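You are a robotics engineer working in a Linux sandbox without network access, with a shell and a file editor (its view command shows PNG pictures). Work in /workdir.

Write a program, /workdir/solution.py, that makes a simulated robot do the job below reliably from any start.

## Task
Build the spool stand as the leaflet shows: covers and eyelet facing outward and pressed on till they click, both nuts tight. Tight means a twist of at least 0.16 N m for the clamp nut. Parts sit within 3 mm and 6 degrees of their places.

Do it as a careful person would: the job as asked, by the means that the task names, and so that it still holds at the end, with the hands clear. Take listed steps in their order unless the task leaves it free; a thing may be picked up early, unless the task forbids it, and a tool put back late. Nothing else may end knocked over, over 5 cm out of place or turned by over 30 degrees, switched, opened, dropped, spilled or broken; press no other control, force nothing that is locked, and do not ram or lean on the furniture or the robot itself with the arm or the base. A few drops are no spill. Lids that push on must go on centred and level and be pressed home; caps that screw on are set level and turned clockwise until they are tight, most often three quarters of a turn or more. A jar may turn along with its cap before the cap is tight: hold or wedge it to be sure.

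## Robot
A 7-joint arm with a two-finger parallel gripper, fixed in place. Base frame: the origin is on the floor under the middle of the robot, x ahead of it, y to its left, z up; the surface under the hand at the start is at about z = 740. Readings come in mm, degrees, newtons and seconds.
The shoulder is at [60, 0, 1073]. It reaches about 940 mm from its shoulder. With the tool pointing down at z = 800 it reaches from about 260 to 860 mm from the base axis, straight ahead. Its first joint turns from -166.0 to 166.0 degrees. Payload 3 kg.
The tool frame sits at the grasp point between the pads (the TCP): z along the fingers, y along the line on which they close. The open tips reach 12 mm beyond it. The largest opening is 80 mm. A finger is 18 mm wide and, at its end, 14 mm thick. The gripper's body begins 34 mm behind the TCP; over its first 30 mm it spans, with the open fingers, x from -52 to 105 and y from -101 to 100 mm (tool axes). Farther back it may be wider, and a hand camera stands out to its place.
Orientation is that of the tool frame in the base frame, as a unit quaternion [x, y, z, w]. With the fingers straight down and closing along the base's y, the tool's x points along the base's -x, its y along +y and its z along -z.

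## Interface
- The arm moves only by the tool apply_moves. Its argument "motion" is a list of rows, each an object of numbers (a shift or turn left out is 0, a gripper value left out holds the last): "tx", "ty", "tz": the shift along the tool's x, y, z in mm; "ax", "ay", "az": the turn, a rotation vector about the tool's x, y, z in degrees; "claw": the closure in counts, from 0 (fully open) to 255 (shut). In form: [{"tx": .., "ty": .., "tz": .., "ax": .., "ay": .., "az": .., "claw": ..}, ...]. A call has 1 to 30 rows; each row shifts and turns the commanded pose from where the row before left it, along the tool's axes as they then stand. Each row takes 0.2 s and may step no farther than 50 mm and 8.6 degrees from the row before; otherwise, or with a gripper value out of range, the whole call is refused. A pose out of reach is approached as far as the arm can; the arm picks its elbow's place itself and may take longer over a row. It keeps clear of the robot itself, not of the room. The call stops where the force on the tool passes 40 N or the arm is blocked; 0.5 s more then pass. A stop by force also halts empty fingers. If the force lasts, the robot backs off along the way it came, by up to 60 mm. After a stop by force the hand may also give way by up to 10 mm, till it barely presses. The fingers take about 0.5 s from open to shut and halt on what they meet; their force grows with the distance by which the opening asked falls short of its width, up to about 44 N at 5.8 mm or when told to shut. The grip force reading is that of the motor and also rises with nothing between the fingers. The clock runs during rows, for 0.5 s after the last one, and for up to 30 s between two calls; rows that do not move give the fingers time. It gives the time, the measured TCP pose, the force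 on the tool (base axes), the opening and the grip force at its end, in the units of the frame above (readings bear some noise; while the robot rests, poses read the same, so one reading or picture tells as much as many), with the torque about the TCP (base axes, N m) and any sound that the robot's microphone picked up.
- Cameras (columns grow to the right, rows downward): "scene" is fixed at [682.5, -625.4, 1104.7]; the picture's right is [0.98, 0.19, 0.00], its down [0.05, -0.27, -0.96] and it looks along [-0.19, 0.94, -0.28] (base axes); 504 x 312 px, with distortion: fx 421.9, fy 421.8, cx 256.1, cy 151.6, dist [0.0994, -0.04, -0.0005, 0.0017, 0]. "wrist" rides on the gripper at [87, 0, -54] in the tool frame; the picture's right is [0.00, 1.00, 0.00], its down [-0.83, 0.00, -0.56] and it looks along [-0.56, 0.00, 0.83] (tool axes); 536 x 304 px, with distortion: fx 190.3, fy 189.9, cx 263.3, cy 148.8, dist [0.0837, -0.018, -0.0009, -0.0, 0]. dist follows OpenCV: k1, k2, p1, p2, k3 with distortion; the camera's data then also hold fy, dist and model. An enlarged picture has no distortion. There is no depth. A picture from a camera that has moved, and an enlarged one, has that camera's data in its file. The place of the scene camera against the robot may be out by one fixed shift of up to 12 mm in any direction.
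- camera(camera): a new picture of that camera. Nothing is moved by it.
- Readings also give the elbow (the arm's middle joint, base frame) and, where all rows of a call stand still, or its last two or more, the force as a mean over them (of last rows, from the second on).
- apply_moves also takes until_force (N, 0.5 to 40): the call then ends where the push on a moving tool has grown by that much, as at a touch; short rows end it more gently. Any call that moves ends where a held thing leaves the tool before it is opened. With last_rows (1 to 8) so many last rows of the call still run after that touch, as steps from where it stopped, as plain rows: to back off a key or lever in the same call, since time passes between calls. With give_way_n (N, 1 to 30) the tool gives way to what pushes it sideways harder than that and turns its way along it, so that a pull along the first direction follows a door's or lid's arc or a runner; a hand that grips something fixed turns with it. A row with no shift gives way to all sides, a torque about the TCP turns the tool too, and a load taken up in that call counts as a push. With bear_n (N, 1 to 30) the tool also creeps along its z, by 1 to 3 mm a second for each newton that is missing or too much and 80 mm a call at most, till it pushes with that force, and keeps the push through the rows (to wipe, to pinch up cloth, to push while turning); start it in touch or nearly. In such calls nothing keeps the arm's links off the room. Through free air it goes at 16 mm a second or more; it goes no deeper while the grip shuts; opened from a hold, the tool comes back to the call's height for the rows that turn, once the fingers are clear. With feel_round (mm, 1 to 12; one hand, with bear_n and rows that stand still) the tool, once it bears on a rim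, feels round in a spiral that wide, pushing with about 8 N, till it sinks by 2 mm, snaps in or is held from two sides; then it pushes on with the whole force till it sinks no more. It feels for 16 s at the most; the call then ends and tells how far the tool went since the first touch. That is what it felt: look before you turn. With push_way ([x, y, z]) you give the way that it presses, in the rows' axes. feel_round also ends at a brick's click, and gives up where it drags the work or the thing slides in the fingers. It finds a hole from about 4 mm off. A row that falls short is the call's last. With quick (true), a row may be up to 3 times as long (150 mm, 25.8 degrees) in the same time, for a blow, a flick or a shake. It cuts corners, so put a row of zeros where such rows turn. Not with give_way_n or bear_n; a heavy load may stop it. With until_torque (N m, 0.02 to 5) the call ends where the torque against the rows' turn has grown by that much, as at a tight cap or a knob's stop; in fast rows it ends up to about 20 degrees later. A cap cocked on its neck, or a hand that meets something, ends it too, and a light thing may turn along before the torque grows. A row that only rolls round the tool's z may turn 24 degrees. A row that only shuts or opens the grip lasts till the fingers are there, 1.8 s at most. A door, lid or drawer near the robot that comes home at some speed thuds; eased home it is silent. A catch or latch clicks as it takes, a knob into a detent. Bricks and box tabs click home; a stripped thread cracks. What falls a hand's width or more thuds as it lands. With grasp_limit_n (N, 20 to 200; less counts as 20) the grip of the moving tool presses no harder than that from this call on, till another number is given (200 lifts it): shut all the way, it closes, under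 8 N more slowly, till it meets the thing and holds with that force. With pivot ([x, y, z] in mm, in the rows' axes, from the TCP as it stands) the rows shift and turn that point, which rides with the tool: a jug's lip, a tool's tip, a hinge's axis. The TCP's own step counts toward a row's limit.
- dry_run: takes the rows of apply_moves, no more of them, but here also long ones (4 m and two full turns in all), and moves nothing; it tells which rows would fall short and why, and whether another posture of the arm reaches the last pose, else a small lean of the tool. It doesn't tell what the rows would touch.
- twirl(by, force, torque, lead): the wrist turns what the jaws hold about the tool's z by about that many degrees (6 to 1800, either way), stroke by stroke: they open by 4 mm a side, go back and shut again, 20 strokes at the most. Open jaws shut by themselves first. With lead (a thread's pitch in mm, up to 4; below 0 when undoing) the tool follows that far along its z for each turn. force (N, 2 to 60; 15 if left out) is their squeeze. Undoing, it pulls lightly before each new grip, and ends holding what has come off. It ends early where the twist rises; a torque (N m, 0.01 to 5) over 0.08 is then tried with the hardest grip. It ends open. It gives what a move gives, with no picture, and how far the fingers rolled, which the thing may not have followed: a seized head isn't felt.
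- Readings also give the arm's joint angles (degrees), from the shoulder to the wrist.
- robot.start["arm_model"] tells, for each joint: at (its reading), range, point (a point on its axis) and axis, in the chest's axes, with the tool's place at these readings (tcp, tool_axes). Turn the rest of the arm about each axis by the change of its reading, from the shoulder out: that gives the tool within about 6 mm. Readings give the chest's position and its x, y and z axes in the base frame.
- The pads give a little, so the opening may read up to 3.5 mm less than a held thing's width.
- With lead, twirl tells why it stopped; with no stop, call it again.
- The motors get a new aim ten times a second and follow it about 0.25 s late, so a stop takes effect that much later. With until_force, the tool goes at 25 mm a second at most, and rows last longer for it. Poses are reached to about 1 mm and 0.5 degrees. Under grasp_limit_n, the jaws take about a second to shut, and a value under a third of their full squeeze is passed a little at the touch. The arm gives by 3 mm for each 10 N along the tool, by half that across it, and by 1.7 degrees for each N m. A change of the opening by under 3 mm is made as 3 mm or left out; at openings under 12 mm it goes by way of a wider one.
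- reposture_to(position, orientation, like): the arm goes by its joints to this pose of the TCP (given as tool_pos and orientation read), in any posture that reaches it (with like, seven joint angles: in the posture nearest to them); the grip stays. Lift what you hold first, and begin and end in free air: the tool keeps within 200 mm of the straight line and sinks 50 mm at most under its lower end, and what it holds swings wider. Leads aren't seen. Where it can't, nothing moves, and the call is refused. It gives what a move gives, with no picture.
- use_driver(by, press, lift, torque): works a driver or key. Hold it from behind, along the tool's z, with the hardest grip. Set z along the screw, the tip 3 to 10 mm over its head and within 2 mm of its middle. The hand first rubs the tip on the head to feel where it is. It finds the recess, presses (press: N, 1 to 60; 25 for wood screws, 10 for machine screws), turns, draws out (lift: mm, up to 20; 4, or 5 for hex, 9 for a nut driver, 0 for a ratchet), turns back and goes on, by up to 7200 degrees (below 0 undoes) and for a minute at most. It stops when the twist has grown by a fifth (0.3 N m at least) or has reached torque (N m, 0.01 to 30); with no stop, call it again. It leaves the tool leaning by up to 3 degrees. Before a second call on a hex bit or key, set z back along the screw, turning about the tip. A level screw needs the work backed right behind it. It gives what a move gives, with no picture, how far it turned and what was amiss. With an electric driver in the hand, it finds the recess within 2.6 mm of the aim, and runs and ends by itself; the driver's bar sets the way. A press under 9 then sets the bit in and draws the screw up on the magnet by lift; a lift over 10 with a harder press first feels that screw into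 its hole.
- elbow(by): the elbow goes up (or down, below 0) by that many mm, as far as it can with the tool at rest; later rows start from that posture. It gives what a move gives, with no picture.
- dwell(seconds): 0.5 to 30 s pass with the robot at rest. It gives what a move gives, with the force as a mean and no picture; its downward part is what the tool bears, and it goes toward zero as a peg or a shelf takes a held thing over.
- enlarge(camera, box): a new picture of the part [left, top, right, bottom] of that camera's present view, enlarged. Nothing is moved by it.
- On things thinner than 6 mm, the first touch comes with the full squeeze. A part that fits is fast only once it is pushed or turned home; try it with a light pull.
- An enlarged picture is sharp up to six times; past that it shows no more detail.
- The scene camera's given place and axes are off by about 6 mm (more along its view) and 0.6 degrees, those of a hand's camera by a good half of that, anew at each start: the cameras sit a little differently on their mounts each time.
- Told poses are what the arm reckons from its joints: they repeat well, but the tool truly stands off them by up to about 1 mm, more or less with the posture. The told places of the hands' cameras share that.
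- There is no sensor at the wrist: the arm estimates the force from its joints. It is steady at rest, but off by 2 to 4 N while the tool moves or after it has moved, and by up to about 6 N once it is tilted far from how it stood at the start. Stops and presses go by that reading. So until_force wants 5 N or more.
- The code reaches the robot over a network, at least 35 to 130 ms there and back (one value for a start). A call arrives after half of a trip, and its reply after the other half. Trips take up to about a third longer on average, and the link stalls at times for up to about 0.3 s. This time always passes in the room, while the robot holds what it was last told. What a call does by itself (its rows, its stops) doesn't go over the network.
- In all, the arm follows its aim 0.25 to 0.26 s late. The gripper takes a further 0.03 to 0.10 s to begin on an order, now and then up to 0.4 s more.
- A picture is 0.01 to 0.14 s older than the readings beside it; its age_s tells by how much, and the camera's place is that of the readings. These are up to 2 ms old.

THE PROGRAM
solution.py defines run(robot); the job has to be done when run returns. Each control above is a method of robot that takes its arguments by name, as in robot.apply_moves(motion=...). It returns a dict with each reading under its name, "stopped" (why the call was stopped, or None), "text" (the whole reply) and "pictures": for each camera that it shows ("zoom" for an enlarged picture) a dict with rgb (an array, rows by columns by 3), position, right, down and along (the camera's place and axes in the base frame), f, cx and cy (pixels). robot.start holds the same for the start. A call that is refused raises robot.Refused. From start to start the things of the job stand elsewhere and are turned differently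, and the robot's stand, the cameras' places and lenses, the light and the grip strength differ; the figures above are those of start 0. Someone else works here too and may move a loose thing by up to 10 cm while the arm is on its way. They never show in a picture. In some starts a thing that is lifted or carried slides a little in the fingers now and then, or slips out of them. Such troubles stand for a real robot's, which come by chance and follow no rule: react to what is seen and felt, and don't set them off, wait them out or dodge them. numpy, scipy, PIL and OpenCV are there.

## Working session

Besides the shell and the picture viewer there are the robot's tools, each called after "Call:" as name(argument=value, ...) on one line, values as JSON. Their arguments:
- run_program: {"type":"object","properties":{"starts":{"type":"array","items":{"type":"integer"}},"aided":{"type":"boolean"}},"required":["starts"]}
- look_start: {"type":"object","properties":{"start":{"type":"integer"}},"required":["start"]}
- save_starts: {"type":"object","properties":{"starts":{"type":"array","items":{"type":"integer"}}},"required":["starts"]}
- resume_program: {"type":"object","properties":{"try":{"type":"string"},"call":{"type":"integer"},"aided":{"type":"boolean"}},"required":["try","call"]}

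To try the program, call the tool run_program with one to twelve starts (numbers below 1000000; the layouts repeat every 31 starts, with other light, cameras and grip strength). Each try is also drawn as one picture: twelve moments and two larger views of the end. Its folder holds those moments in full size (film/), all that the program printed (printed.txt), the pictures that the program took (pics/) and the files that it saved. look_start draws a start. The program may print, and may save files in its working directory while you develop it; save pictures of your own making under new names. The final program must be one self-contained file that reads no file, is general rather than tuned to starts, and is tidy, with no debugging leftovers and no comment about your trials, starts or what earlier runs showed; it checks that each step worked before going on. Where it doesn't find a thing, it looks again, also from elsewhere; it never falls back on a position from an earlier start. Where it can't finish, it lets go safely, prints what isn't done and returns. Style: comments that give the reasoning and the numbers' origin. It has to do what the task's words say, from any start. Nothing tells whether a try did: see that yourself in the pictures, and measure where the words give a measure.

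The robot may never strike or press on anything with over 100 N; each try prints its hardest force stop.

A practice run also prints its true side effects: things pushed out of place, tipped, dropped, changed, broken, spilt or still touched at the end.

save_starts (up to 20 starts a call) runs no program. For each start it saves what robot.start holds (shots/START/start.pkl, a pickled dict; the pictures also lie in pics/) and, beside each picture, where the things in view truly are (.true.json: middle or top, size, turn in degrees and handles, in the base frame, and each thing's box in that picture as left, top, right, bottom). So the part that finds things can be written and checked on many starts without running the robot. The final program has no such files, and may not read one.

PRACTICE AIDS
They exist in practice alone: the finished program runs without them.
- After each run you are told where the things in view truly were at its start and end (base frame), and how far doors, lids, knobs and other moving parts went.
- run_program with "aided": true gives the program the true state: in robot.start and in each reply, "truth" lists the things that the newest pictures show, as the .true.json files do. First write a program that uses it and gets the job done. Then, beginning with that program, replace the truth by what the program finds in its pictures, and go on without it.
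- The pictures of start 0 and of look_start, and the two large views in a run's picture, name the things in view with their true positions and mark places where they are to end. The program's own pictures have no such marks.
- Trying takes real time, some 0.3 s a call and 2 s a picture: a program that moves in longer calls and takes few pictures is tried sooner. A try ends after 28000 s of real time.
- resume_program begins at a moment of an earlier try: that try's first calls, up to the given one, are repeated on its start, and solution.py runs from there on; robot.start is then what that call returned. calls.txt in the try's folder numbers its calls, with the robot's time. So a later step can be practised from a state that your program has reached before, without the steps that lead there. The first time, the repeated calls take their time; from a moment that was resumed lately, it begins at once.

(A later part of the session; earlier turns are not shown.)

Call:
run_program(starts=[32,37,39,40,41,42,43,44,45,46], aided=true)

```text
start 32: the program ran to its end; ended at 1503 s after 1163 calls; force stops 0; side effects: stand eyelet is still touched; picture: runs/039_start32/film.png
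truly, at the start (base frame, mm): spool stand base middle [532.0, 293.0, 767.0], turned 54.0 degrees; roller rail middle [428.0, 590.0, 756.0], turned 61.0 degrees; roller bearing middle [354.0, 367.0, 755.0], turned -45.0 degrees; roller bearing middle [315.0, 406.0, 755.0], turned -45.0 degrees; roller rail middle [801.0, 153.0, 757.0], turned -12.0 degrees; roller bearing middle [613.0, 116.0, 755.0], turned -47.0 degrees; roller bearing middle [651.0, 76.0, 755.0], turned -47.0 degrees; clamp bar middle [630.0, 8.0, 758.0], turned -47.0 degrees; filament guide middle [241.0, 395.0, 753.0], turned 88.0 degrees; rail cover middle [341.0, 480.0, 760.0], turned -45.0 degrees; clamp nut middle [162.0, 440.0, 754.0], turned 7.0 degrees; rail cover middle [726.0, 98.0, 760.0], turned -47.0 degrees; clamp nut middle [708.0, 3.0, 754.0], turned 103.0 degrees; guide eyelet middle [340.0, 326.0, 756.0], turned 12.0 degrees; stand clamp board middle [711.0, 85.0, 748.0], turned -47.0 degrees; stand rail board middle [326.0, 466.0, 748.0], turned -45.0 degrees
truly, at the end (base frame, mm): spool stand base middle [532.0, 293.0, 767.0], turned 54.0 degrees; roller rail middle [428.0, 590.0, 756.0], turned 61.0 degrees; roller bearing middle [354.0, 367.0, 755.0], turned -45.0 degrees; roller bearing middle [316.0, 406.0, 755.0], turned -45.0 degrees; roller rail middle [801.0, 153.0, 757.0], turned -12.0 degrees; roller bearing middle [613.0, 116.0, 755.0], turned -47.0 degrees; roller bearing middle [651.0, 76.0, 755.0], turned -47.0 degrees; clamp bar middle [630.0, 8.0, 758.0], turned -47.0 degrees; filament guide middle [598.0, 245.0, 777.0], turned 56.0 degrees; rail cover middle [341.0, 481.0, 760.0], turned -45.0 degrees; clamp nut middle [162.0, 440.0, 754.0], turned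 7.0 degrees; rail cover middle [726.0, 99.0, 760.0], turned -47.0 degrees; clamp nut middle [708.0, 4.0, 754.0], turned 103.0 degrees; guide eyelet middle [615.0, 234.0, 823.0], turned -124.0 degrees; stand clamp board middle [711.0, 85.0, 748.0], turned -47.0 degrees; spool stand leaflet middle [742.0, 518.0, 873.0], turned -39.0 degrees
done 14

start 37: the program ran to its end; ended at 394 s after 257 calls; force stops 0; side effects: none; picture: runs/039_start37/film.png
truly, at the start (base frame, mm): spool stand base middle [633.0, 393.0, 767.0], turned -131.0 degrees; roller rail middle [495.0, 629.0, 757.0], turned -44.0 degrees; roller bearing middle [458.0, 461.0, 755.0], turned -44.0 degrees; roller bearing middle [419.0, 499.0, 755.0], turned -44.0 degrees; roller rail middle [894.0, 263.0, 757.0], turned -48.0 degrees; roller bearing middle [725.0, 230.0, 755.0], turned -48.0 degrees; roller bearing middle [762.0, 189.0, 755.0], turned -48.0 degrees; clamp bar middle [740.0, 122.0, 758.0], turned -48.0 degrees; filament guide middle [342.0, 520.0, 753.0], turned -7.0 degrees; rail cover middle [442.0, 574.0, 760.0], turned -44.0 degrees; clamp nut middle [505.0, 508.0, 754.0], turned -92.0 degrees; rail cover middle [837.0, 211.0, 760.0], turned -48.0 degrees; clamp nut middle [833.0, 48.0, 754.0], turned -117.0 degrees; guide eyelet middle [399.0, 540.0, 756.0], turned 25.0 degrees; stand rail board middle [428.0, 559.0, 748.0], turned -44.0 degrees
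truly, at the end (base frame, mm): spool stand base middle [633.0, 393.0, 767.0], turned -131.0 degrees; roller rail middle [495.0, 629.0, 757.0], turned -44.0 degrees; roller bearing middle [458.0, 461.0, 755.0], turned -44.0 degrees; roller bearing middle [419.0, 499.0, 755.0], turned -44.0 degrees; roller rail middle [894.0, 263.0, 757.0], turned -48.0 degrees; roller bearing middle [725.0, 230.0, 755.0], turned -48.0 degrees; roller bearing middle [762.0, 189.0, 755.0], turned -48.0 degrees; clamp bar middle [740.0, 122.0, 758.0], turned -48.0 degrees; filament guide middle [572.0, 447.0, 777.0], turned -131.0 degrees; rail cover middle [442.0, 574.0, 760.0], turned -44.0 degrees; clamp nut middle [505.0, 508.0, 754.0], turned -92.0 degrees; rail cover middle [837.0, 211.0, 760.0], turned -48.0 degrees; clamp nut middle [833.0, 48.0, 754.0], turned -117.0 degrees; guide eyelet middle [566.0, 452.0, 793.0], turned 50.0 degrees; stand rail board middle [428.0, 559.0, 748.0], turned -44.0 degrees; spool stand leaflet middle [836.0, 601.0, 873.0], turned -39.0 degrees
failed Setback("stopped in row 3: the force on the tool changed by as much as was asked; the commanded pose now lies on the row's line, as far along as the tool got")

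start 39: the program ran to its end; ended at 1118 s after 861 calls; force stops 0; side effects: stand guide is still touched; picture: runs/039_start39/film.png
truly, at the start (base frame, mm): spool stand base middle [474.0, 293.0, 767.0], turned 127.0 degrees; roller rail middle [392.0, 644.0, 754.0], turned 85.0 degrees; roller bearing middle [306.0, 401.0, 755.0], turned -49.0 degrees; roller bearing middle [270.0, 443.0, 755.0], turned -49.0 degrees; roller rail middle [727.0, 184.0, 757.0], turned -43.0 degrees; roller bearing middle [560.0, 138.0, 755.0], turned -43.0 degrees; roller bearing middle [601.0, 100.0, 755.0], turned -43.0 degrees; clamp bar middle [584.0, 31.0, 758.0], turned -43.0 degrees; filament guide middle [199.0, 442.0, 753.0], turned 178.0 degrees; rail cover middle [301.0, 515.0, 760.0], turned -49.0 degrees; clamp nut middle [245.0, 476.0, 754.0], turned 175.0 degrees; rail cover middle [674.0, 128.0, 760.0], turned -43.0 degrees; clamp nut middle [722.0, 23.0, 754.0], turned -120.0 degrees; guide eyelet middle [219.0, 375.0, 756.0], turned 5.0 degrees; stand clamp board middle [660.0, 113.0, 748.0], turned -43.0 degrees
truly, at the end (base frame, mm): spool stand base middle [474.0, 293.0, 767.0], turned 127.0 degrees; roller rail middle [392.0, 644.0, 754.0], turned 85.0 degrees; roller bearing middle [306.0, 401.0, 755.0], turned -49.0 degrees; roller bearing middle [270.0, 443.0, 755.0], turned -49.0 degrees; roller rail middle [727.0, 184.0, 757.0], turned -43.0 degrees; roller bearing middle [560.0, 138.0, 755.0], turned -43.0 degrees; roller bearing middle [601.0, 100.0, 755.0], turned -43.0 degrees; clamp bar middle [584.0, 31.0, 758.0], turned -43.0 degrees; filament guide middle [544.0, 345.0, 789.0], turned 127.0 degrees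; rail cover middle [300.0, 515.0, 760.0], turned -49.0 degrees; clamp nut middle [245.0, 476.0, 754.0], turned 175.0 degrees; rail cover middle [674.0, 128.0, 760.0], turned -43.0 degrees; clamp nut middle [722.0, 23.0, 754.0], turned -120.0 degrees; guide eyelet middle [552.0, 351.0, 804.0], turned 124.0 degrees; spool stand leaflet middle [713.0, 550.0, 873.0], turned -51.0 degrees; stand clamp board middle [660.0, 113.0, 748.0], turned -43.0 degrees
failed Setback("stopped in row 3: the force on the tool changed by as much as was asked; the commanded pose now lies on the row's line, as far along as the tool got")

start 40: the program ran to its end; ended at 1425 s after 1189 calls; force stops 0; side effects: stand eyelet is still touched; picture: runs/039_start40/film.png
truly, at the start (base frame, mm): spool stand base middle [615.0, 302.0, 767.0], turned -30.0 degrees; roller rail middle [475.0, 545.0, 757.0], turned -42.0 degrees; roller bearing middle [443.0, 375.0, 755.0], turned -42.0 degrees; roller bearing middle [402.0, 412.0, 755.0], turned -42.0 degrees; roller rail middle [907.0, 165.0, 757.0], turned -61.0 degrees; roller bearing middle [712.0, 149.0, 755.0], turned -52.0 degrees; roller bearing middle [745.0, 105.0, 755.0], turned -52.0 degrees; clamp bar middle [718.0, 40.0, 758.0], turned -52.0 degrees; filament guide middle [491.0, 427.0, 753.0], turned -23.0 degrees; rail cover middle [423.0, 488.0, 760.0], turned -42.0 degrees; clamp nut middle [362.0, 439.0, 754.0], turned -21.0 degrees; rail cover middle [822.0, 121.0, 760.0], turned -52.0 degrees; clamp nut middle [888.0, 23.0, 754.0], turned 69.0 degrees; guide eyelet middle [366.0, 371.0, 756.0], turned -28.0 degrees; stand rail board middle [409.0, 473.0, 748.0], turned -42.0 degrees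; teal t-shirt middle [282.0, 744.0, 784.0], its own corners (two of the hem, then the upper outer ends) [[354.0, 683.0, 743.0], [261.0, 738.0, 742.0], [430.0, 778.0, 752.0], [289.0, 653.0, 741.0]], the middle of its top edge [227.0, 845.0, 745.0], 12% lying open
truly, at the end (base frame, mm): spool stand base middle [615.0, 302.0, 767.0], turned -30.0 degrees; roller rail middle [430.0, 595.0, 757.0], turned -43.0 degrees; roller bearing middle [443.0, 375.0, 755.0], turned -42.0 degrees; roller bearing middle [402.0, 412.0, 755.0], turned -42.0 degrees; roller rail middle [907.0, 165.0, 757.0], turned -61.0 degrees; roller bearing middle [712.0, 149.0, 755.0], turned -52.0 degrees; roller bearing middle [745.0, 105.0, 755.0], turned -52.0 degrees; clamp bar middle [718.0, 40.0, 758.0], turned -52.0 degrees; filament guide middle [574.0, 231.0, 777.0], turned -30.0 degrees; rail cover middle [423.0, 488.0, 760.0], turned -42.0 degrees; clamp nut middle [362.0, 439.0, 754.0], turned -21.0 degrees; rail cover middle [822.0, 121.0, 760.0], turned -52.0 degrees; clamp nut middle [888.0, 23.0, 754.0], turned 69.0 degrees; guide eyelet middle [564.0, 213.0, 824.0], turned 150.0 degrees; stand clamp board middle [806.0, 108.0, 748.0], turned -52.0 degrees; stand rail board middle [409.0, 473.0, 748.0], turned -42.0 degrees
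done 19

start 41: the program ran to its end; ended at 826 s after 594 calls; force stops 0; side effects: stand eyelet is still touched; picture: runs/039_start41/film.png
truly, at the start (base frame, mm): spool stand base middle [573.0, 336.0, 767.0], turned -129.0 degrees; roller rail middle [400.0, 534.0, 757.0], turned -45.0 degrees; roller bearing middle [359.0, 366.0, 755.0], turned -45.0 degrees; roller bearing middle [320.0, 405.0, 755.0], turned -45.0 degrees; roller rail middle [782.0, 145.0, 757.0], turned -43.0 degrees; roller bearing middle [616.0, 99.0, 755.0], turned -43.0 degrees; roller bearing middle [656.0, 62.0, 755.0], turned -43.0 degrees; clamp bar middle [639.0, -8.0, 758.0], turned -43.0 degrees; filament guide middle [247.0, 391.0, 753.0], turned 45.0 degrees; rail cover middle [345.0, 480.0, 760.0], turned -45.0 degrees; clamp nut middle [274.0, 451.0, 754.0], turned -45.0 degrees; rail cover middle [730.0, 89.0, 760.0], turned -43.0 degrees; clamp nut middle [740.0, 14.0, 754.0], turned 172.0 degrees; guide eyelet middle [243.0, 348.0, 756.0], turned 43.0 degrees
truly, at the end (base frame, mm): spool stand base middle [574.0, 336.0, 767.0], turned -129.0 degrees; roller rail middle [400.0, 534.0, 757.0], turned -45.0 degrees; roller bearing middle [359.0, 366.0, 755.0], turned -45.0 degrees; roller bearing middle [320.0, 405.0, 755.0], turned -45.0 degrees; roller rail middle [782.0, 145.0, 757.0], turned -43.0 degrees; roller bearing middle [616.0, 99.0, 755.0], turned -43.0 degrees; roller bearing middle [656.0, 62.0, 755.0], turned -43.0 degrees; clamp bar middle [639.0, -8.0, 758.0], turned -43.0 degrees; filament guide middle [510.0, 386.0, 777.0], turned -129.0 degrees; rail cover middle [345.0, 480.0, 760.0], turned -45.0 degrees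; clamp nut middle [274.0, 451.0, 754.0], turned -45.0 degrees; rail cover middle [730.0, 89.0, 760.0], turned -43.0 degrees; clamp nut middle [740.0, 14.0, 754.0], turned 172.0 degrees; guide eyelet middle [498.0, 396.0, 833.0], turned -129.0 degrees; stand rail board middle [331.0, 465.0, 748.0], turned -45.0 degrees; spool stand leaflet middle [729.0, 533.0, 873.0], turned -47.0 degrees
failed Setback('gave up')

start 42: the program ran to its end; ended at 1252 s after 1061 calls; force stops 0; side effects: stand eyelet is still touched; picture: runs/039_start42/film.png
truly, at the start (base frame, mm): spool stand base middle [549.0, 438.0, 767.0], turned -37.0 degrees; roller rail middle [393.0, 715.0, 757.0], turned 174.0 degrees; roller bearing middle [321.0, 503.0, 755.0], turned -52.0 degrees; roller bearing middle [287.0, 546.0, 755.0], turned -52.0 degrees; roller rail middle [764.0, 285.0, 757.0], turned -41.0 degrees; roller bearing middle [600.0, 232.0, 755.0], turned -41.0 degrees; roller bearing middle [642.0, 196.0, 755.0], turned -41.0 degrees; clamp bar middle [628.0, 126.0, 758.0], turned -41.0 degrees; filament guide middle [252.0, 498.0, 753.0], turned 76.0 degrees; rail cover middle [320.0, 617.0, 760.0], turned -52.0 degrees; clamp nut middle [375.0, 519.0, 754.0], turned -143.0 degrees; rail cover middle [714.0, 227.0, 760.0], turned -41.0 degrees; clamp nut middle [755.0, 144.0, 754.0], turned 164.0 degrees; guide eyelet middle [276.0, 592.0, 756.0], turned -56.0 degrees; stand rail board middle [305.0, 605.0, 748.0], turned -52.0 degrees
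truly, at the end (base frame, mm): spool stand base middle [549.0, 438.0, 767.0], turned -37.0 degrees; roller rail middle [393.0, 715.0, 757.0], turned 174.0 degrees; roller bearing middle [321.0, 503.0, 755.0], turned -52.0 degrees; roller bearing middle [287.0, 546.0, 755.0], turned -52.0 degrees; roller rail middle [764.0, 285.0, 757.0], turned -41.0 degrees; roller bearing middle [599.0, 232.0, 755.0], turned -41.0 degrees; roller bearing middle [641.0, 196.0, 755.0], turned -41.0 degrees; clamp bar middle [628.0, 126.0, 758.0], turned -41.0 degrees; filament guide middle [500.0, 372.0, 777.0], turned -37.0 degrees; rail cover middle [321.0, 617.0, 760.0], turned -52.0 degrees; clamp nut middle [375.0, 519.0, 754.0], turned -143.0 degrees; rail cover middle [714.0, 226.0, 760.0], turned -41.0 degrees; clamp nut middle [754.0, 144.0, 754.0], turned 164.0 degrees; guide eyelet middle [487.0, 356.0, 823.0], turned -38.0 degrees; stand clamp board middle [700.0, 211.0, 748.0], turned -41.0 degrees; stand rail board middle [305.0, 605.0, 748.0], turned -52.0 degrees
done 19

start 43: the program ran to its end; ended at 1477 s after 1151 calls; force stops 0; side effects: stand eyelet is still touched; picture: runs/039_start43/film.png
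truly, at the start (base frame, mm): spool stand base middle [573.0, 331.0, 767.0], turned -41.0 degrees; roller rail middle [463.0, 638.0, 749.0], turned -54.0 degrees; roller bearing middle [372.0, 387.0, 755.0], turned -51.0 degrees; roller bearing middle [338.0, 430.0, 755.0], turned -51.0 degrees; roller rail middle [810.0, 185.0, 757.0], turned -39.0 degrees; roller bearing middle [648.0, 126.0, 755.0], turned -39.0 degrees; roller bearing middle [691.0, 92.0, 755.0], turned -39.0 degrees; clamp bar middle [680.0, 22.0, 758.0], turned -39.0 degrees; filament guide middle [278.0, 378.0, 753.0], turned 124.0 degrees; rail cover middle [371.0, 501.0, 760.0], turned -51.0 degrees; clamp nut middle [287.0, 467.0, 754.0], turned 50.0 degrees; rail cover middle [762.0, 125.0, 760.0], turned -39.0 degrees; clamp nut middle [806.0, 47.0, 754.0], turned -41.0 degrees; guide eyelet middle [428.0, 428.0, 756.0], turned 52.0 degrees; stand clamp board middle [750.0, 109.0, 748.0], turned -39.0 degrees
truly, at the end (base frame, mm): spool stand base middle [573.0, 331.0, 767.0], turned -41.0 degrees; roller rail middle [463.0, 638.0, 749.0], turned -54.0 degrees; roller bearing middle [373.0, 388.0, 755.0], turned -51.0 degrees; roller bearing middle [338.0, 430.0, 755.0], turned -51.0 degrees; roller rail middle [810.0, 185.0, 757.0], turned -39.0 degrees; roller bearing middle [648.0, 126.0, 755.0], turned -39.0 degrees; roller bearing middle [691.0, 92.0, 755.0], turned -39.0 degrees; clamp bar middle [680.0, 22.0, 758.0], turned -39.0 degrees; filament guide middle [520.0, 269.0, 777.0], turned -41.0 degrees; rail cover middle [371.0, 502.0, 760.0], turned -51.0 degrees; clamp nut middle [287.0, 467.0, 754.0], turned 50.0 degrees; rail cover middle [762.0, 125.0, 760.0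], turned -39.0 degrees; clamp nut middle [806.0, 47.0, 754.0], turned -41.0 degrees; guide eyelet middle [508.0, 254.0, 823.0], turned 140.0 degrees; stand clamp board middle [750.0, 109.0, 748.0], turned -39.0 degrees; stand rail board middle [355.0, 489.0, 748.0], turned -51.0 degrees
done 19

start 44: the program ran to its end; ended at 1378 s after 1134 calls; force stops 0; side effects: stand eyelet is still touched; picture: runs/039_start44/film.png
truly, at the start (base frame, mm): spool stand base middle [596.0, 391.0, 767.0], turned -46.0 degrees; roller rail middle [474.0, 638.0, 757.0], turned -175.0 degrees; roller bearing middle [430.0, 437.0, 755.0], turned -45.0 degrees; roller bearing middle [391.0, 476.0, 755.0], turned -45.0 degrees; roller rail middle [861.0, 229.0, 757.0], turned -70.0 degrees; roller bearing middle [656.0, 171.0, 755.0], turned -49.0 degrees; roller bearing middle [692.0, 130.0, 755.0], turned -49.0 degrees; clamp bar middle [668.0, 63.0, 758.0], turned -49.0 degrees; filament guide middle [346.0, 435.0, 753.0], turned -22.0 degrees; rail cover middle [416.0, 550.0, 760.0], turned -45.0 degrees; clamp nut middle [257.0, 472.0, 754.0], turned -138.0 degrees; rail cover middle [768.0, 149.0, 760.0], turned -49.0 degrees; clamp nut middle [776.0, 10.0, 754.0], turned -2.0 degrees; guide eyelet middle [586.0, 542.0, 756.0], turned -139.0 degrees
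truly, at the end (base frame, mm): spool stand base middle [596.0, 391.0, 767.0], turned -46.0 degrees; roller rail middle [474.0, 638.0, 757.0], turned -175.0 degrees; roller bearing middle [430.0, 437.0, 755.0], turned -45.0 degrees; roller bearing middle [391.0, 476.0, 755.0], turned -45.0 degrees; roller rail middle [861.0, 228.0, 757.0], turned -70.0 degrees; roller bearing middle [655.0, 171.0, 755.0], turned -49.0 degrees; roller bearing middle [692.0, 130.0, 755.0], turned -49.0 degrees; clamp bar middle [668.0, 63.0, 758.0], turned -49.0 degrees; filament guide middle [537.0, 334.0, 777.0], turned -46.0 degrees; rail cover middle [416.0, 550.0, 760.0], turned -45.0 degrees; clamp nut middle [256.0, 472.0, 754.0], turned -138.0 degrees; rail cover middle [767.0, 149.0, 760.0], turned -49.0 degrees; clamp nut middle [776.0, 10.0, 754.0], turned -3.0 degrees; guide eyelet middle [522.0, 321.0, 823.0], turned -50.0 degrees; stand rail board middle [401.0, 536.0, 748.0], turned -45.0 degrees; stand clamp board middle [752.0, 136.0, 748.0], turned -49.0 degrees
done 19

start 45: the program ran to its end; ended at 781 s after 535 calls; force stops 0; side effects: stand guide is still touched; picture: runs/039_start45/film.png
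truly, at the start (base frame, mm): spool stand base middle [578.0, 468.0, 767.0], turned -52.0 degrees; roller rail middle [438.0, 762.0, 757.0], turned -179.0 degrees; roller bearing middle [392.0, 538.0, 755.0], turned -45.0 degrees; roller bearing middle [353.0, 576.0, 755.0], turned -45.0 degrees; roller rail middle [792.0, 307.0, 757.0], turned -46.0 degrees; roller bearing middle [624.0, 270.0, 755.0], turned -46.0 degrees; roller bearing middle [662.0, 230.0, 755.0], turned -46.0 degrees; clamp bar middle [642.0, 162.0, 758.0], turned -46.0 degrees; filament guide middle [437.0, 582.0, 753.0], turned -47.0 degrees; rail cover middle [378.0, 651.0, 760.0], turned -45.0 degrees; clamp nut middle [211.0, 586.0, 754.0], turned 39.0 degrees; rail cover middle [737.0, 254.0, 760.0], turned -46.0 degrees; clamp nut middle [815.0, 200.0, 754.0], turned 24.0 degrees; guide eyelet middle [373.0, 502.0, 756.0], turned -94.0 degrees; stand clamp board middle [723.0, 240.0, 748.0], turned -46.0 degrees; stand rail board middle [364.0, 637.0, 748.0], turned -45.0 degrees
truly, at the end (base frame, mm): spool stand base middle [578.0, 468.0, 767.0], turned -52.0 degrees; roller rail middle [438.0, 762.0, 757.0], turned -179.0 degrees; roller bearing middle [392.0, 538.0, 755.0], turned -45.0 degrees; roller bearing middle [353.0, 576.0, 755.0], turned -45.0 degrees; roller rail middle [793.0, 308.0, 757.0], turned -46.0 degrees; roller bearing middle [624.0, 269.0, 755.0], turned -46.0 degrees; roller bearing middle [663.0, 230.0, 755.0], turned -46.0 degrees; clamp bar middle [643.0, 162.0, 758.0], turned -46.0 degrees; filament guide middle [508.0, 413.0, 788.0], turned -51.0 degrees; rail cover middle [378.0, 651.0, 760.0], turned -45.0 degrees; clamp nut middle [211.0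, 586.0, 754.0], turned 39.0 degrees; rail cover middle [737.0, 254.0, 760.0], turned -46.0 degrees; clamp nut middle [815.0, 200.0, 754.0], turned 24.0 degrees; guide eyelet middle [501.0, 407.0, 804.0], turned -52.0 degrees; stand rail board middle [364.0, 637.0, 748.0], turned -45.0 degrees; stand clamp board middle [723.0, 240.0, 748.0], turned -46.0 degrees
failed Setback("stopped in row 3: the force on the tool changed by as much as was asked; the commanded pose now lies on the row's line, as far along as the tool got")

start 46: the program ran to its end; ended at 1202 s after 914 calls; force stops 0; side effects: stand eyelet is still touched; picture: runs/039_start46/film.png
truly, at the start (base frame, mm): spool stand base middle [569.0, 315.0, 767.0], turned 134.0 degrees; roller rail middle [438.0, 594.0, 757.0], turned 173.0 degrees; roller bearing middle [402.0, 403.0, 755.0], turned -45.0 degrees; roller bearing middle [363.0, 442.0, 755.0], turned -45.0 degrees; roller rail middle [887.0, 243.0, 755.0], turned 179.0 degrees; roller bearing middle [667.0, 155.0, 755.0], turned -41.0 degrees; roller bearing middle [709.0, 119.0, 755.0], turned -41.0 degrees; clamp bar middle [694.0, 49.0, 758.0], turned -41.0 degrees; filament guide middle [264.0, 412.0, 753.0], turned 161.0 degrees; rail cover middle [387.0, 516.0, 760.0], turned -45.0 degrees; clamp nut middle [207.0, 458.0, 754.0], turned 76.0 degrees; rail cover middle [781.0, 148.0, 760.0], turned -41.0 degrees; clamp nut middle [750.0, 90.0, 754.0], turned 152.0 degrees; guide eyelet middle [464.0, 440.0, 756.0], turned 85.0 degrees; stand rail board middle [373.0, 502.0, 748.0], turned -45.0 degrees
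truly, at the end (base frame, mm): spool stand base middle [569.0, 315.0, 767.0], turned 134.0 degrees; roller rail middle [439.0, 595.0, 757.0], turned 174.0 degrees; roller bearing middle [403.0, 404.0, 755.0], turned -44.0 degrees; roller bearing middle [364.0, 442.0, 755.0], turned -44.0 degrees; roller rail middle [887.0, 243.0, 755.0], turned 179.0 degrees; roller bearing middle [667.0, 155.0, 755.0], turned -41.0 degrees; roller bearing middle [709.0, 119.0, 755.0], turned -41.0 degrees; clamp bar middle [694.0, 49.0, 758.0], turned -41.0 degrees; filament guide middle [636.0, 376.0, 820.0], turned 134.0 degrees; rail cover middle [388.0, 517.0, 760.0], turned -44.0 degrees; clamp nut middle [207.0, 458.0, 754.0], turned 76.0 degrees; rail cover middle [781.0, 148.0, 760.0], turned -41.0 degrees; clamp nut middle [750.0, 90.0, 754.0], turned 152.0 degrees; guide eyelet middle [641.0, 382.0, 836.0], turned -48.0 degrees; spool stand leaflet middle [767.0, 556.0, 873.0], turned -46.0 degrees; stand clamp board middle [768.0, 133.0, 748.0], turned -41.0 degrees
failed Setback('gave up')
```

```bash
cd /workdir/dev; cat t22.py; python3 t22.py 039; python3 t22.py 039 v | cut -c1-260 | head -170
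```

```text
import glob,re,collections,sys,itertools,numpy as np
S=collections.defaultdict(list)
for d in sorted(glob.glob(f'/workdir/runs/{sys.argv[1]}_start*')):
    ev=[]
    for l in open(d+'/log.txt'):
        w=l.split()
        if ' TRIAL ' in l:
            m=re.findall(r'\[([^\]]*)\] (\d+) (\d+)\)',l); load=[float(x) for x in re.findall(r'load \[([^\]]*)\]',l)[0].split()]
            d0=float(m[0][0].split()[0])+17*np.radians(90-int(m[0][2]))
            S[int(w[3])].append((w[4]=='True',int(m[0][2]),d0,float(m[-1][0].split()[0]) if len(m)==3 else np.nan,load[2],int(m[0][1]))); ev.append(w[3] if w[4]=='True' else 'FELL'+w[3])
            if w[4]!='True' and len(sys.argv)>2: print(d[-2:],' '.join(w[3:])[:90])
        elif ' RIM ' in l: ev.append('rim'+w[3])
        elif 'SETBACK' in l: ev.append('!')
    print(d[-2:],' '.join(ev)[:150])
for v in sorted(S):
    a=np.array(S[v],float); ok=a[:,0]==1
    print(v,len(a),'fell',int((~ok).sum()),'tilt',dict(sorted(collections.Counter(a[:,1].astype(int).tolist()).items())),'etilt',a[:,5].mean().round(1),'d0',a[:,2].mean().round(1),a[:,2].std().round(1),'moved',(a[ok,3]-a[ok,2]).mean().round(2),(a[ok,3]-a[ok,2]).std().round(2),'Fz',np.percentile(a[:,4],[10,50,90]).round(1))
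32 ! 2 3 FELL0 ! ! FELL1 2 3 FELL0 1 FELL2 3 0 ! 1 2 3
37 2 3
39 3 0 1 2 3 0 ! 1 2 3 FELL0 1 2 3 0
40 2 3 FELL0 1 2 rim3 ! rim3 ! 3 0 1 2 3 0 1 2 rim3 ! rim3 ! 3 0 1 2 3 0
41 ! 3 0 FELL1 2 rim3 ! ! ! rim3 !
42 3 0 1 2 3 0 ! 1 2 3 0 1 2 3 0 1 2 ! 3 0 1 2
43 ! 2 3 0 1 2 ! 3 0 1 2 3 0 ! 1 rim2 ! 2 rim3 ! 3 0 1 2 3 0
44 1 2 3 0 ! 1 2 3 0 1 ! 2 3 0 ! 1 2 3 0 ! 1 2 3 0
45 0 rim1 ! ! 1 2 3 ! rim0 ! 0
46 0 1 ! 2 3 0 ! 1 2 rim3 ! 3 FELL0 1 2 rim3 ! 3 rim0 ! ! ! !
0 33 fell 5 tilt {85: 1, 86: 6, 87: 12, 88: 9, 89: 3, 90: 2} etilt 87.8 d0 8.3 0.5 moved 0.39 0.81 Fz [-0.3  0.   0.3]
1 29 fell 2 tilt {88: 1, 89: 3, 90: 19, 91: 6} etilt 91.0 d0 8.6 1.5 moved 0.43 0.62 Fz [-0.   2.6  6.6]
2 33 fell 1 tilt {86: 1, 87: 1, 88: 1, 89: 6, 90: 19, 91: 5} etilt 90.8 d0 8.5 0.9 moved 0.31 0.59 Fz [ 0.1  4.9 11.3]
3 34 fell 0 tilt {88: 2, 89: 6, 90: 24, 91: 2} etilt 90.6 d0 7.6 0.5 moved 0.11 0.52 Fz [0.  4.2 7.8]
32 0 False [14.3 23.8] 1.1 4.5 -1.5 load [-4.3 2.4 2.9] [6.5 0.5 16.0] 87 85) [77.4 -2.7 -21.
32 1 False [0 0] -0.3 1.3 -3.9 load [0.1 -0.1 -0.1] [15.7 -0.4 16.0] 90 90) [79.8 19.0 -22.0]
32 0 False [14.3 23.7] 0.0 3.8 -1.7 load [-1.1 0.7 0.3] [7.9 0.2 17.0] 86 87) [32.0 51.6 -30.
32 2 False [14.3 21.2] 1.3 3.4 -4.4 load [-2.9 -1.3 11.5] [11.5 0.2 16.0] 88 86) [52.8 -2.4 -
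32 ! 2 3 FELL0 ! ! FELL1 2 3 FELL0 1 FELL2 3 0 ! 1 2 3
37 2 3
39 0 False [14.9 22.2] -0.9 1.5 -1.8 load [0.3 0.6 -0.1] [7.9 -0.4 17.0] 88 88) [131.2 1.9 -2
39 3 0 1 2 3 0 ! 1 2 3 FELL0 1 2 3 0
40 0 False [14.4 18.6] -0.6 3.6 -1.3 load [-0.4 0 0.2] [6.6 -0.2 17.0] 88 86) None None
40 2 3 FELL0 1 2 rim3 ! rim3 ! 3 0 1 2 3 0 1 2 rim3 ! rim3 ! 3 0 1 2 3 0
41 1 False [0 0] -0.5 2.6 -3.1 load [-1.3 0.4 1.7] [7.1 0.0 16.0] 93 88) [52.6 -31.2 -21.0] 1
41 ! 3 0 FELL1 2 rim3 ! ! ! rim3 !
42 3 0 1 2 3 0 ! 1 2 3 0 1 2 3 0 1 2 ! 3 0 1 2
43 ! 2 3 0 1 2 ! 3 0 1 2 3 0 ! 1 rim2 ! 2 rim3 ! 3 0 1 2 3 0
44 1 2 3 0 ! 1 2 3 0 1 ! 2 3 0 ! 1 2 3 0 ! 1 2 3 0
45 0 rim1 ! ! 1 2 3 ! rim0 ! 0
46 0 False [14.3 20.7] 0.9 3.9 -1.9 load [-0.4 -0.2 1.4] [6.3 0.1 16.0] 89 87) [111.8 -81.3 -
46 0 1 ! 2 3 0 ! 1 2 rim3 ! 3 FELL0 1 2 rim3 ! 3 rim0 ! ! ! !
0 33 fell 5 tilt {85: 1, 86: 6, 87: 12, 88: 9, 89: 3, 90: 2} etilt 87.8 d0 8.3 0.5 moved 0.39 0.81 Fz [-0.3  0.   0.3]
1 29 fell 2 tilt {88: 1, 89: 3, 90: 19, 91: 6} etilt 91.0 d0 8.6 1.5 moved 0.43 0.62 Fz [-0.   2.6  6.6]
2 33 fell 1 tilt {86: 1, 87: 1, 88: 1, 89: 6, 90: 19, 91: 5} etilt 90.8 d0 8.5 0.9 moved 0.31 0.59 Fz [ 0.1  4.9 11.3]
3 34 fell 0 tilt {88: 2, 89: 6, 90: 24, 91: 2} etilt 90.6 d0 7.6 0.5 moved 0.11 0.52 Fz [0.  4.2 7.8]
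```

```bash
cd /workdir/runs; grep -h -E " RIM " 039_start*/log.txt | cut -c1-100; echo; grep -h " TRIAL 3" 039_start*/log.txt | cut -c1-170; echo; grep -E "TRIAL|RIM|SETBACK" 039_start41/log.txt | cut -c1-200;  grep -E "TRIAL|RIM|SETBACK" 039_start46/log.txt | tail -12| cut -c1-200
```

```text
627 #449 RIM 3 2.3 3.2
651 #472 RIM 3 3.7 3.2
1070 #862 RIM 3 4.6 3.3
1095 #887 RIM 3 4.6 3.3
607 #436 RIM 3 3.4 3.2
822 #592 RIM 3 4.0 3.1
1047 #790 RIM 2 3.1 3.3
1118 #851 RIM 3 3.1 3.8
413 #244 RIM 1 3.1 3.1
658 #442 RIM 0 3.7 4.4
772 #546 RIM 3 5.5 5.2
1043 #775 RIM 3 6.1 3.6
1175 #885 RIM 0 2.1 6.2

364 #250 TRIAL 3 True [14.3 22.8] 0.6 4.5 -3.4 load [-2.3 -0.8 4.3] [7.8 -0.6 16.0] 91 89) [8.6 0.0 16.0] 90 90) [8.6 0.0 16.0] 90 90)
929 #666 TRIAL 3 True [14.3 23.3] 0.3 2.5 -3.7 load [-1 0.3 -0.6] [7.8 -0.6 16.0] 92 90) [7.8 -0.6 16.0] 90 90) [7.8 -0.6 16.0] 90 90)
1283 #968 TRIAL 3 True [14.3 23.5] 0.6 2.3 -3.4 load [-1.5 -0.9 7.3] [7.2 0.2 16.0] 90 89) [8.0 0.7 16.0] 90 90) [8.0 0.7 16.0] 90 90)
1496 #1158 TRIAL 3 True [14.3 23.7] 0.8 4.2 -3.5 load [-0.6 0.4 5.1] [7.2 0.2 16.0] 89 89) [8.6 -0.1 16.0] 90 90) [8.6 -0.1 16.0] 90 90)
390 #255 TRIAL 3 True [14.4 20.2] 0.4 1.1 -3.2 load [-0.1 0.8 0.4] [7.8 0.1 16.0] 89 90) [7.1 -0.5 16.0] 90 90) [7.1 -0.5 16.0] 90 90)
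386 #240 TRIAL 3 True [14.4 22.3] 0.2 1.9 -3.9 load [-0.3 -0.6 6] [7.2 -0.4 16.0] 90 90) [7.2 -0.4 16.0] 90 90) [7.2 -0.4 16.0] 90 90)
564 #399 TRIAL 3 True [14.4 22.3] 0.1 3.0 -3.6 load [0.1 -0.1 -0.2] [7.2 -0.4 16.0] 90 90) [7.2 -0.4 16.0] 90 90) [7.2 -0.4 16.0] 90 90)
779 #585 TRIAL 3 True [14.4 22.2] -0.6 4.3 -3.5 load [0.2 -0.1 0.5] [7.8 0.4 16.0] 91 90) [7.2 -0.4 16.0] 90 90) [7.2 -0.4 16.0] 90 90)
1064 #812 TRIAL 3 True [14.4 22.2] -0.1 2.9 -3.8 load [-2 -1.3 4.2] [7.2 -0.4 16.0] 89 89) [7.8 0.4 16.0] 90 90) [7.8 0.4 16.0] 90 90)
403 #253 TRIAL 3 True [14.4 18.8] 1.5 3.3 -3.7 load [-2.1 -0.4 5.4] [7.2 -0.6 16.0] 90 89) [8.1 -0.1 16.0] 90 90) [8.1 -0.1 16.0] 90 90)
742 #549 TRIAL 3 True [14.4 18.6] 0.0 4.0 -3.4 load [-1.8 0.1 8] [7.2 -0.6 16.0] 91 88) [8.1 -0.1 16.0] 90 90) [8.1 -0.1 16.0] 90 90)
908 #708 TRIAL 3 True [14.5 18.2] -0.1 2.7 -3.4 load [-1.4 -0.6 3.7] [7.2 -0.5 16.0] 91 90) [7.2 -0.5 16.0] 90 90) [7.2 -0.5 16.0] 90 90)
1200 #973 TRIAL 3 True [14.4 18.7] 0.2 2.8 -3.1 load [-1.5 0 4.7] [6.7 0.3 16.0] 91 89) [8.1 -0.1 16.0] 90 90) [8.1 -0.1 16.0] 90 90)
1377 #1144 TRIAL 3 True [14.5 18.4] 0.1 1.0 -3.2 load [-0.7 -1 3.9] [7.2 -0.6 16.0] 90 90) [7.6 0.8 16.0] 91 90) [7.6 0.8 16.0] 91 90)
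357 #233 TRIAL 3 True [14.2 21.2] 0.4 3.7 -3.0 load [-3.3 -1.2 6] [7.0 -0.7 16.0] 93 88) [7.8 -0.1 16.0] 90 90) [7.8 -0.1 16.0] 90 90)
304 #193 TRIAL 3 True [14.3 20] 0.1 3.4 -3.2 load [0.5 0.4 4.3] [7.8 -0.3 16.0] 91 90) [7.8 -0.3 16.0] 91 90) [7.8 -0.3 16.0] 91 90)
477 #351 TRIAL 3 True [14.4 19.8] -0.2 -0.2 -3.6 load [0.6 -1.1 0.6] [8.6 0.4 16.0] 89 90) [8.6 0.4 16.0] 91 90) [8.6 0.4 16.0] 91 90)
706 #556 TRIAL 3 True [14.3 20.1] -0.5 2.8 -3.4 load [-0.2 0.9 5.6] [8.6 0.4 16.0] 91 90) [8.6 0.4 16.0] 91 90) [8.6 0.4 16.0] 91 90)
882 #724 TRIAL 3 True [14.3 19.7] -0.1 2.1 -3.9 load [0.1 0.7 0] [9.2 -0.4 16.0] 91 90) [8.4 -1.0 16.0] 90 90) [8.4 -1.0 16.0] 90 90)
1103 #922 TRIAL 3 True [14.3 19.9] 0.0 2.8 -3.7 load [0.3 0.4 2.6] [7.0 -0.8 16.0] 91 90) [7.8 -0.2 16.0] 91 90) [7.8 -0.2 16.0] 91 90)
459 #291 TRIAL 3 True [14.2 19.2] -0.3 2.9 -3.5 load [-0.5 -1.2 5.2] [7.8 0.1 16.0] 90 90) [7.2 0.8 16.0] 91 90) [7.2 0.8 16.0] 91 90)
690 #483 TRIAL 3 True [14.2 18.9] 0.4 2.2 -3.4 load [0 -0.6 1.9] [7.8 0.1 16.0] 91 90) [7.8 0.1 16.0] 91 90) [7.8 0.1 16.0] 91 90)
881 #655 TRIAL 3 True [14.5 19.5] 0.4 1.2 -3.4 load [-0.2 -0.4 2.2] [8.5 -0.6 15.0] 92 91) [7.1 -0.5 16.0] 90 90) [7.1 -0.5 16.0] 90 90)
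1237 #940 TRIAL 3 True [14.2 19.3] 0.1 1.4 -3.5 load [-0.4 -0.5 4.9] [7.8 0.1 16.0] 90 90) [7.8 0.1 16.0] 91 90) [7.8 0.1 16.0] 91 90)
1424 #1105 TRIAL 3 True [14.2 18.8] 0.9 3.0 -3.2 load [-1.6 0.3 9.5] [7.8 0.1 16.0] 91 90) [7.8 0.1 16.0] 91 90) [7.8 0.1 16.0] 91 90)
449 #306 TRIAL 3 True [14.2 23.7] 0.2 2.8 -3.8 load [0 1 2.1] [7.8 -0.5 16.0] 90 91) [7.8 -0.5 16.0] 90 90) [7.8 -0.5 16.0] 90 90)
669 #502 TRIAL 3 True [14.2 23.1] 1.1 3.8 -3.3 load [0 -0.1 0.1] [7.1 0.3 16.0] 90 90) [7.1 0.3 16.0] 91 90) [7.1 0.3 16.0] 91 90)
893 #700 TRIAL 3 True [14.5 23.6] 0.4 -0.5 -3.1 load [0.6 0.4 2.3] [7.8 -0.4 16.0] 90 90) [7.8 -0.4 16.0] 90 90) [7.8 -0.4 16.0] 90 90)
1109 #893 TRIAL 3 True [14.2 22.9] 0.6 3.7 -3.4 load [-0.2 -0.8 4.5] [7.8 -0.4 16.0] 91 90) [7.1 0.3 16.0] 91 90) [7.1 0.3 16.0] 91 90)
1331 #1091 TRIAL 3 True [14.2 23.1] 0.6 2.5 -3.4 load [-0.1 -0.1 0] [7.1 0.3 16.0] 90 90) [7.1 0.3 16.0] 90 90) [7.1 0.3 16.0] 90 90)
589 #395 TRIAL 3 True [14.3 20.7] -0.0 1.9 -3.3 load [-0.1 -0.1 -0.2] [7.8 0.3 16.0] 91 90) [7.8 0.3 16.0] 91 90) [7.8 0.3 16.0] 91 90)
563 #375 TRIAL 3 True [14.3 20.4] 1.6 4.2 -3.5 load [-2.6 -0.4 5.8] [7.1 0.1 16.0] 92 90) [7.8 -0.5 16.0] 90 90) [7.8 -0.5 16.0] 90 90)
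819 #588 TRIAL 3 True [14.3 20.5] 0.7 5.2 -3.3 load [-1.7 2.1 8.8] [7.1 0.1 16.0] 92 90) [7.8 0.9 16.0] 90 90) [7.8 0.9 16.0] 90 90)
1146 #860 TRIAL 3 True [14.3 20.6] 1.6 6.4 -4.0 load [-2.1 1.4 8.2] [7.1 0.1 16.0] 90 90) [7.8 -0.6 16.0] 90 90) [7.8 -0.6 16.0] 90 90)

246 #150 SETBACK stopped in row 4: the held thing left the tool; the commanded pose is now the measured one
357 #233 TRIAL 3 True [14.2 21.2] 0.4 3.7 -3.0 load [-3.3 -1.2 6] [7.0 -0.7 16.0] 93 88) [7.8 -0.1 16.0] 90 90) [7.8 -0.1 16.0] 90 90)
406 #278 TRIAL 0 True [14.2 20.9] -0.8 1.6 -1.7 load [0 0.4 -0.1] [7.1 0.0 17.0] 85 86) [8.5 -0.1 16.0] 90 90) [8.5 -0.1 16.0] 90 90)
449 #317 TRIAL 1 False [0 0] -0.5 2.6 -3.1 load [-1.3 0.4 1.7] [7.1 0.0 16.0] 93 88) [52.6 -31.2 -21.0] 180 90) [52.6 -31.2 -21.0] 180 90)
574 #406 TRIAL 2 True [14.2 21.1] 0.8 3.3 -3.9 load [-3.7 1.2 11.3] [7.1 0.1 16.0] 90 87) [7.7 -0.7 16.0] 90 90) [8.5 -0.1 16.0] 90 90)
607 #436 RIM 3 3.4 3.2
607 #436 SETBACK the eyelet didn't go in
612 #441 SETBACK the guide isn't in its place
668 #477 SETBACK the guide isn't in its seat
822 #592 RIM 3 4.0 3.1
822 #592 SETBACK the eyelet didn't go in
819 #588 TRIAL 3 True [14.3 20.5] 0.7 5.2 -3.3 load [-1.7 2.1 8.8] [7.1 0.1 16.0] 92 90) [7.8 0.9 16.0] 90 90) [7.8 0.9 16.0] 90 90)
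864 #628 TRIAL 0 False [14.3 20.7] 0.9 3.9 -1.9 load [-0.4 -0.2 1.4] [6.3 0.1 16.0] 89 87) [111.8 -81.3 -30.0] 90 90) [111.8 -81.3 -30.0] 90 90)
971 #711 TRIAL 1 True [0 0] 0.8 6.7 -3.6 load [-0.4 0.4 6.4] [9.2 0.1 16.0] 90 90) [9.2 0.1 16.0] 91 90) [9.2 0.1 16.0] 91 90)
1018 #753 TRIAL 2 True [14.3 20.8] 1.5 3.9 -3.8 load [-2.5 0.9 6.2] [8.5 -0.6 16.0] 90 90) [9.2 0.1 16.0] 90 90) [9.2 0.1 16.0] 90 90)
1043 #775 RIM 3 6.1 3.6
1043 #775 SETBACK the eyelet didn't go in
1146 #860 TRIAL 3 True [14.3 20.6] 1.6 6.4 -4.0 load [-2.1 1.4 8.2] [7.1 0.1 16.0] 90 90) [7.8 -0.6 16.0] 90 90) [7.8 -0.6 16.0] 90 90)
1175 #885 RIM 0 2.1 6.2
1175 #885 SETBACK the eyelet didn't go in
1184 #892 SETBACK stopped in row 3: the force on the tool changed by as much as was asked; the commanded pose now lies on the row's line as far along as the tool got
1195 #904 SETBACK stopped in row 3: the force on the tool changed by as much as was asked; the commanded pose now lies on the row's line as far along as the tool got
1202 #914 SETBACK the guide isn't in its place
```

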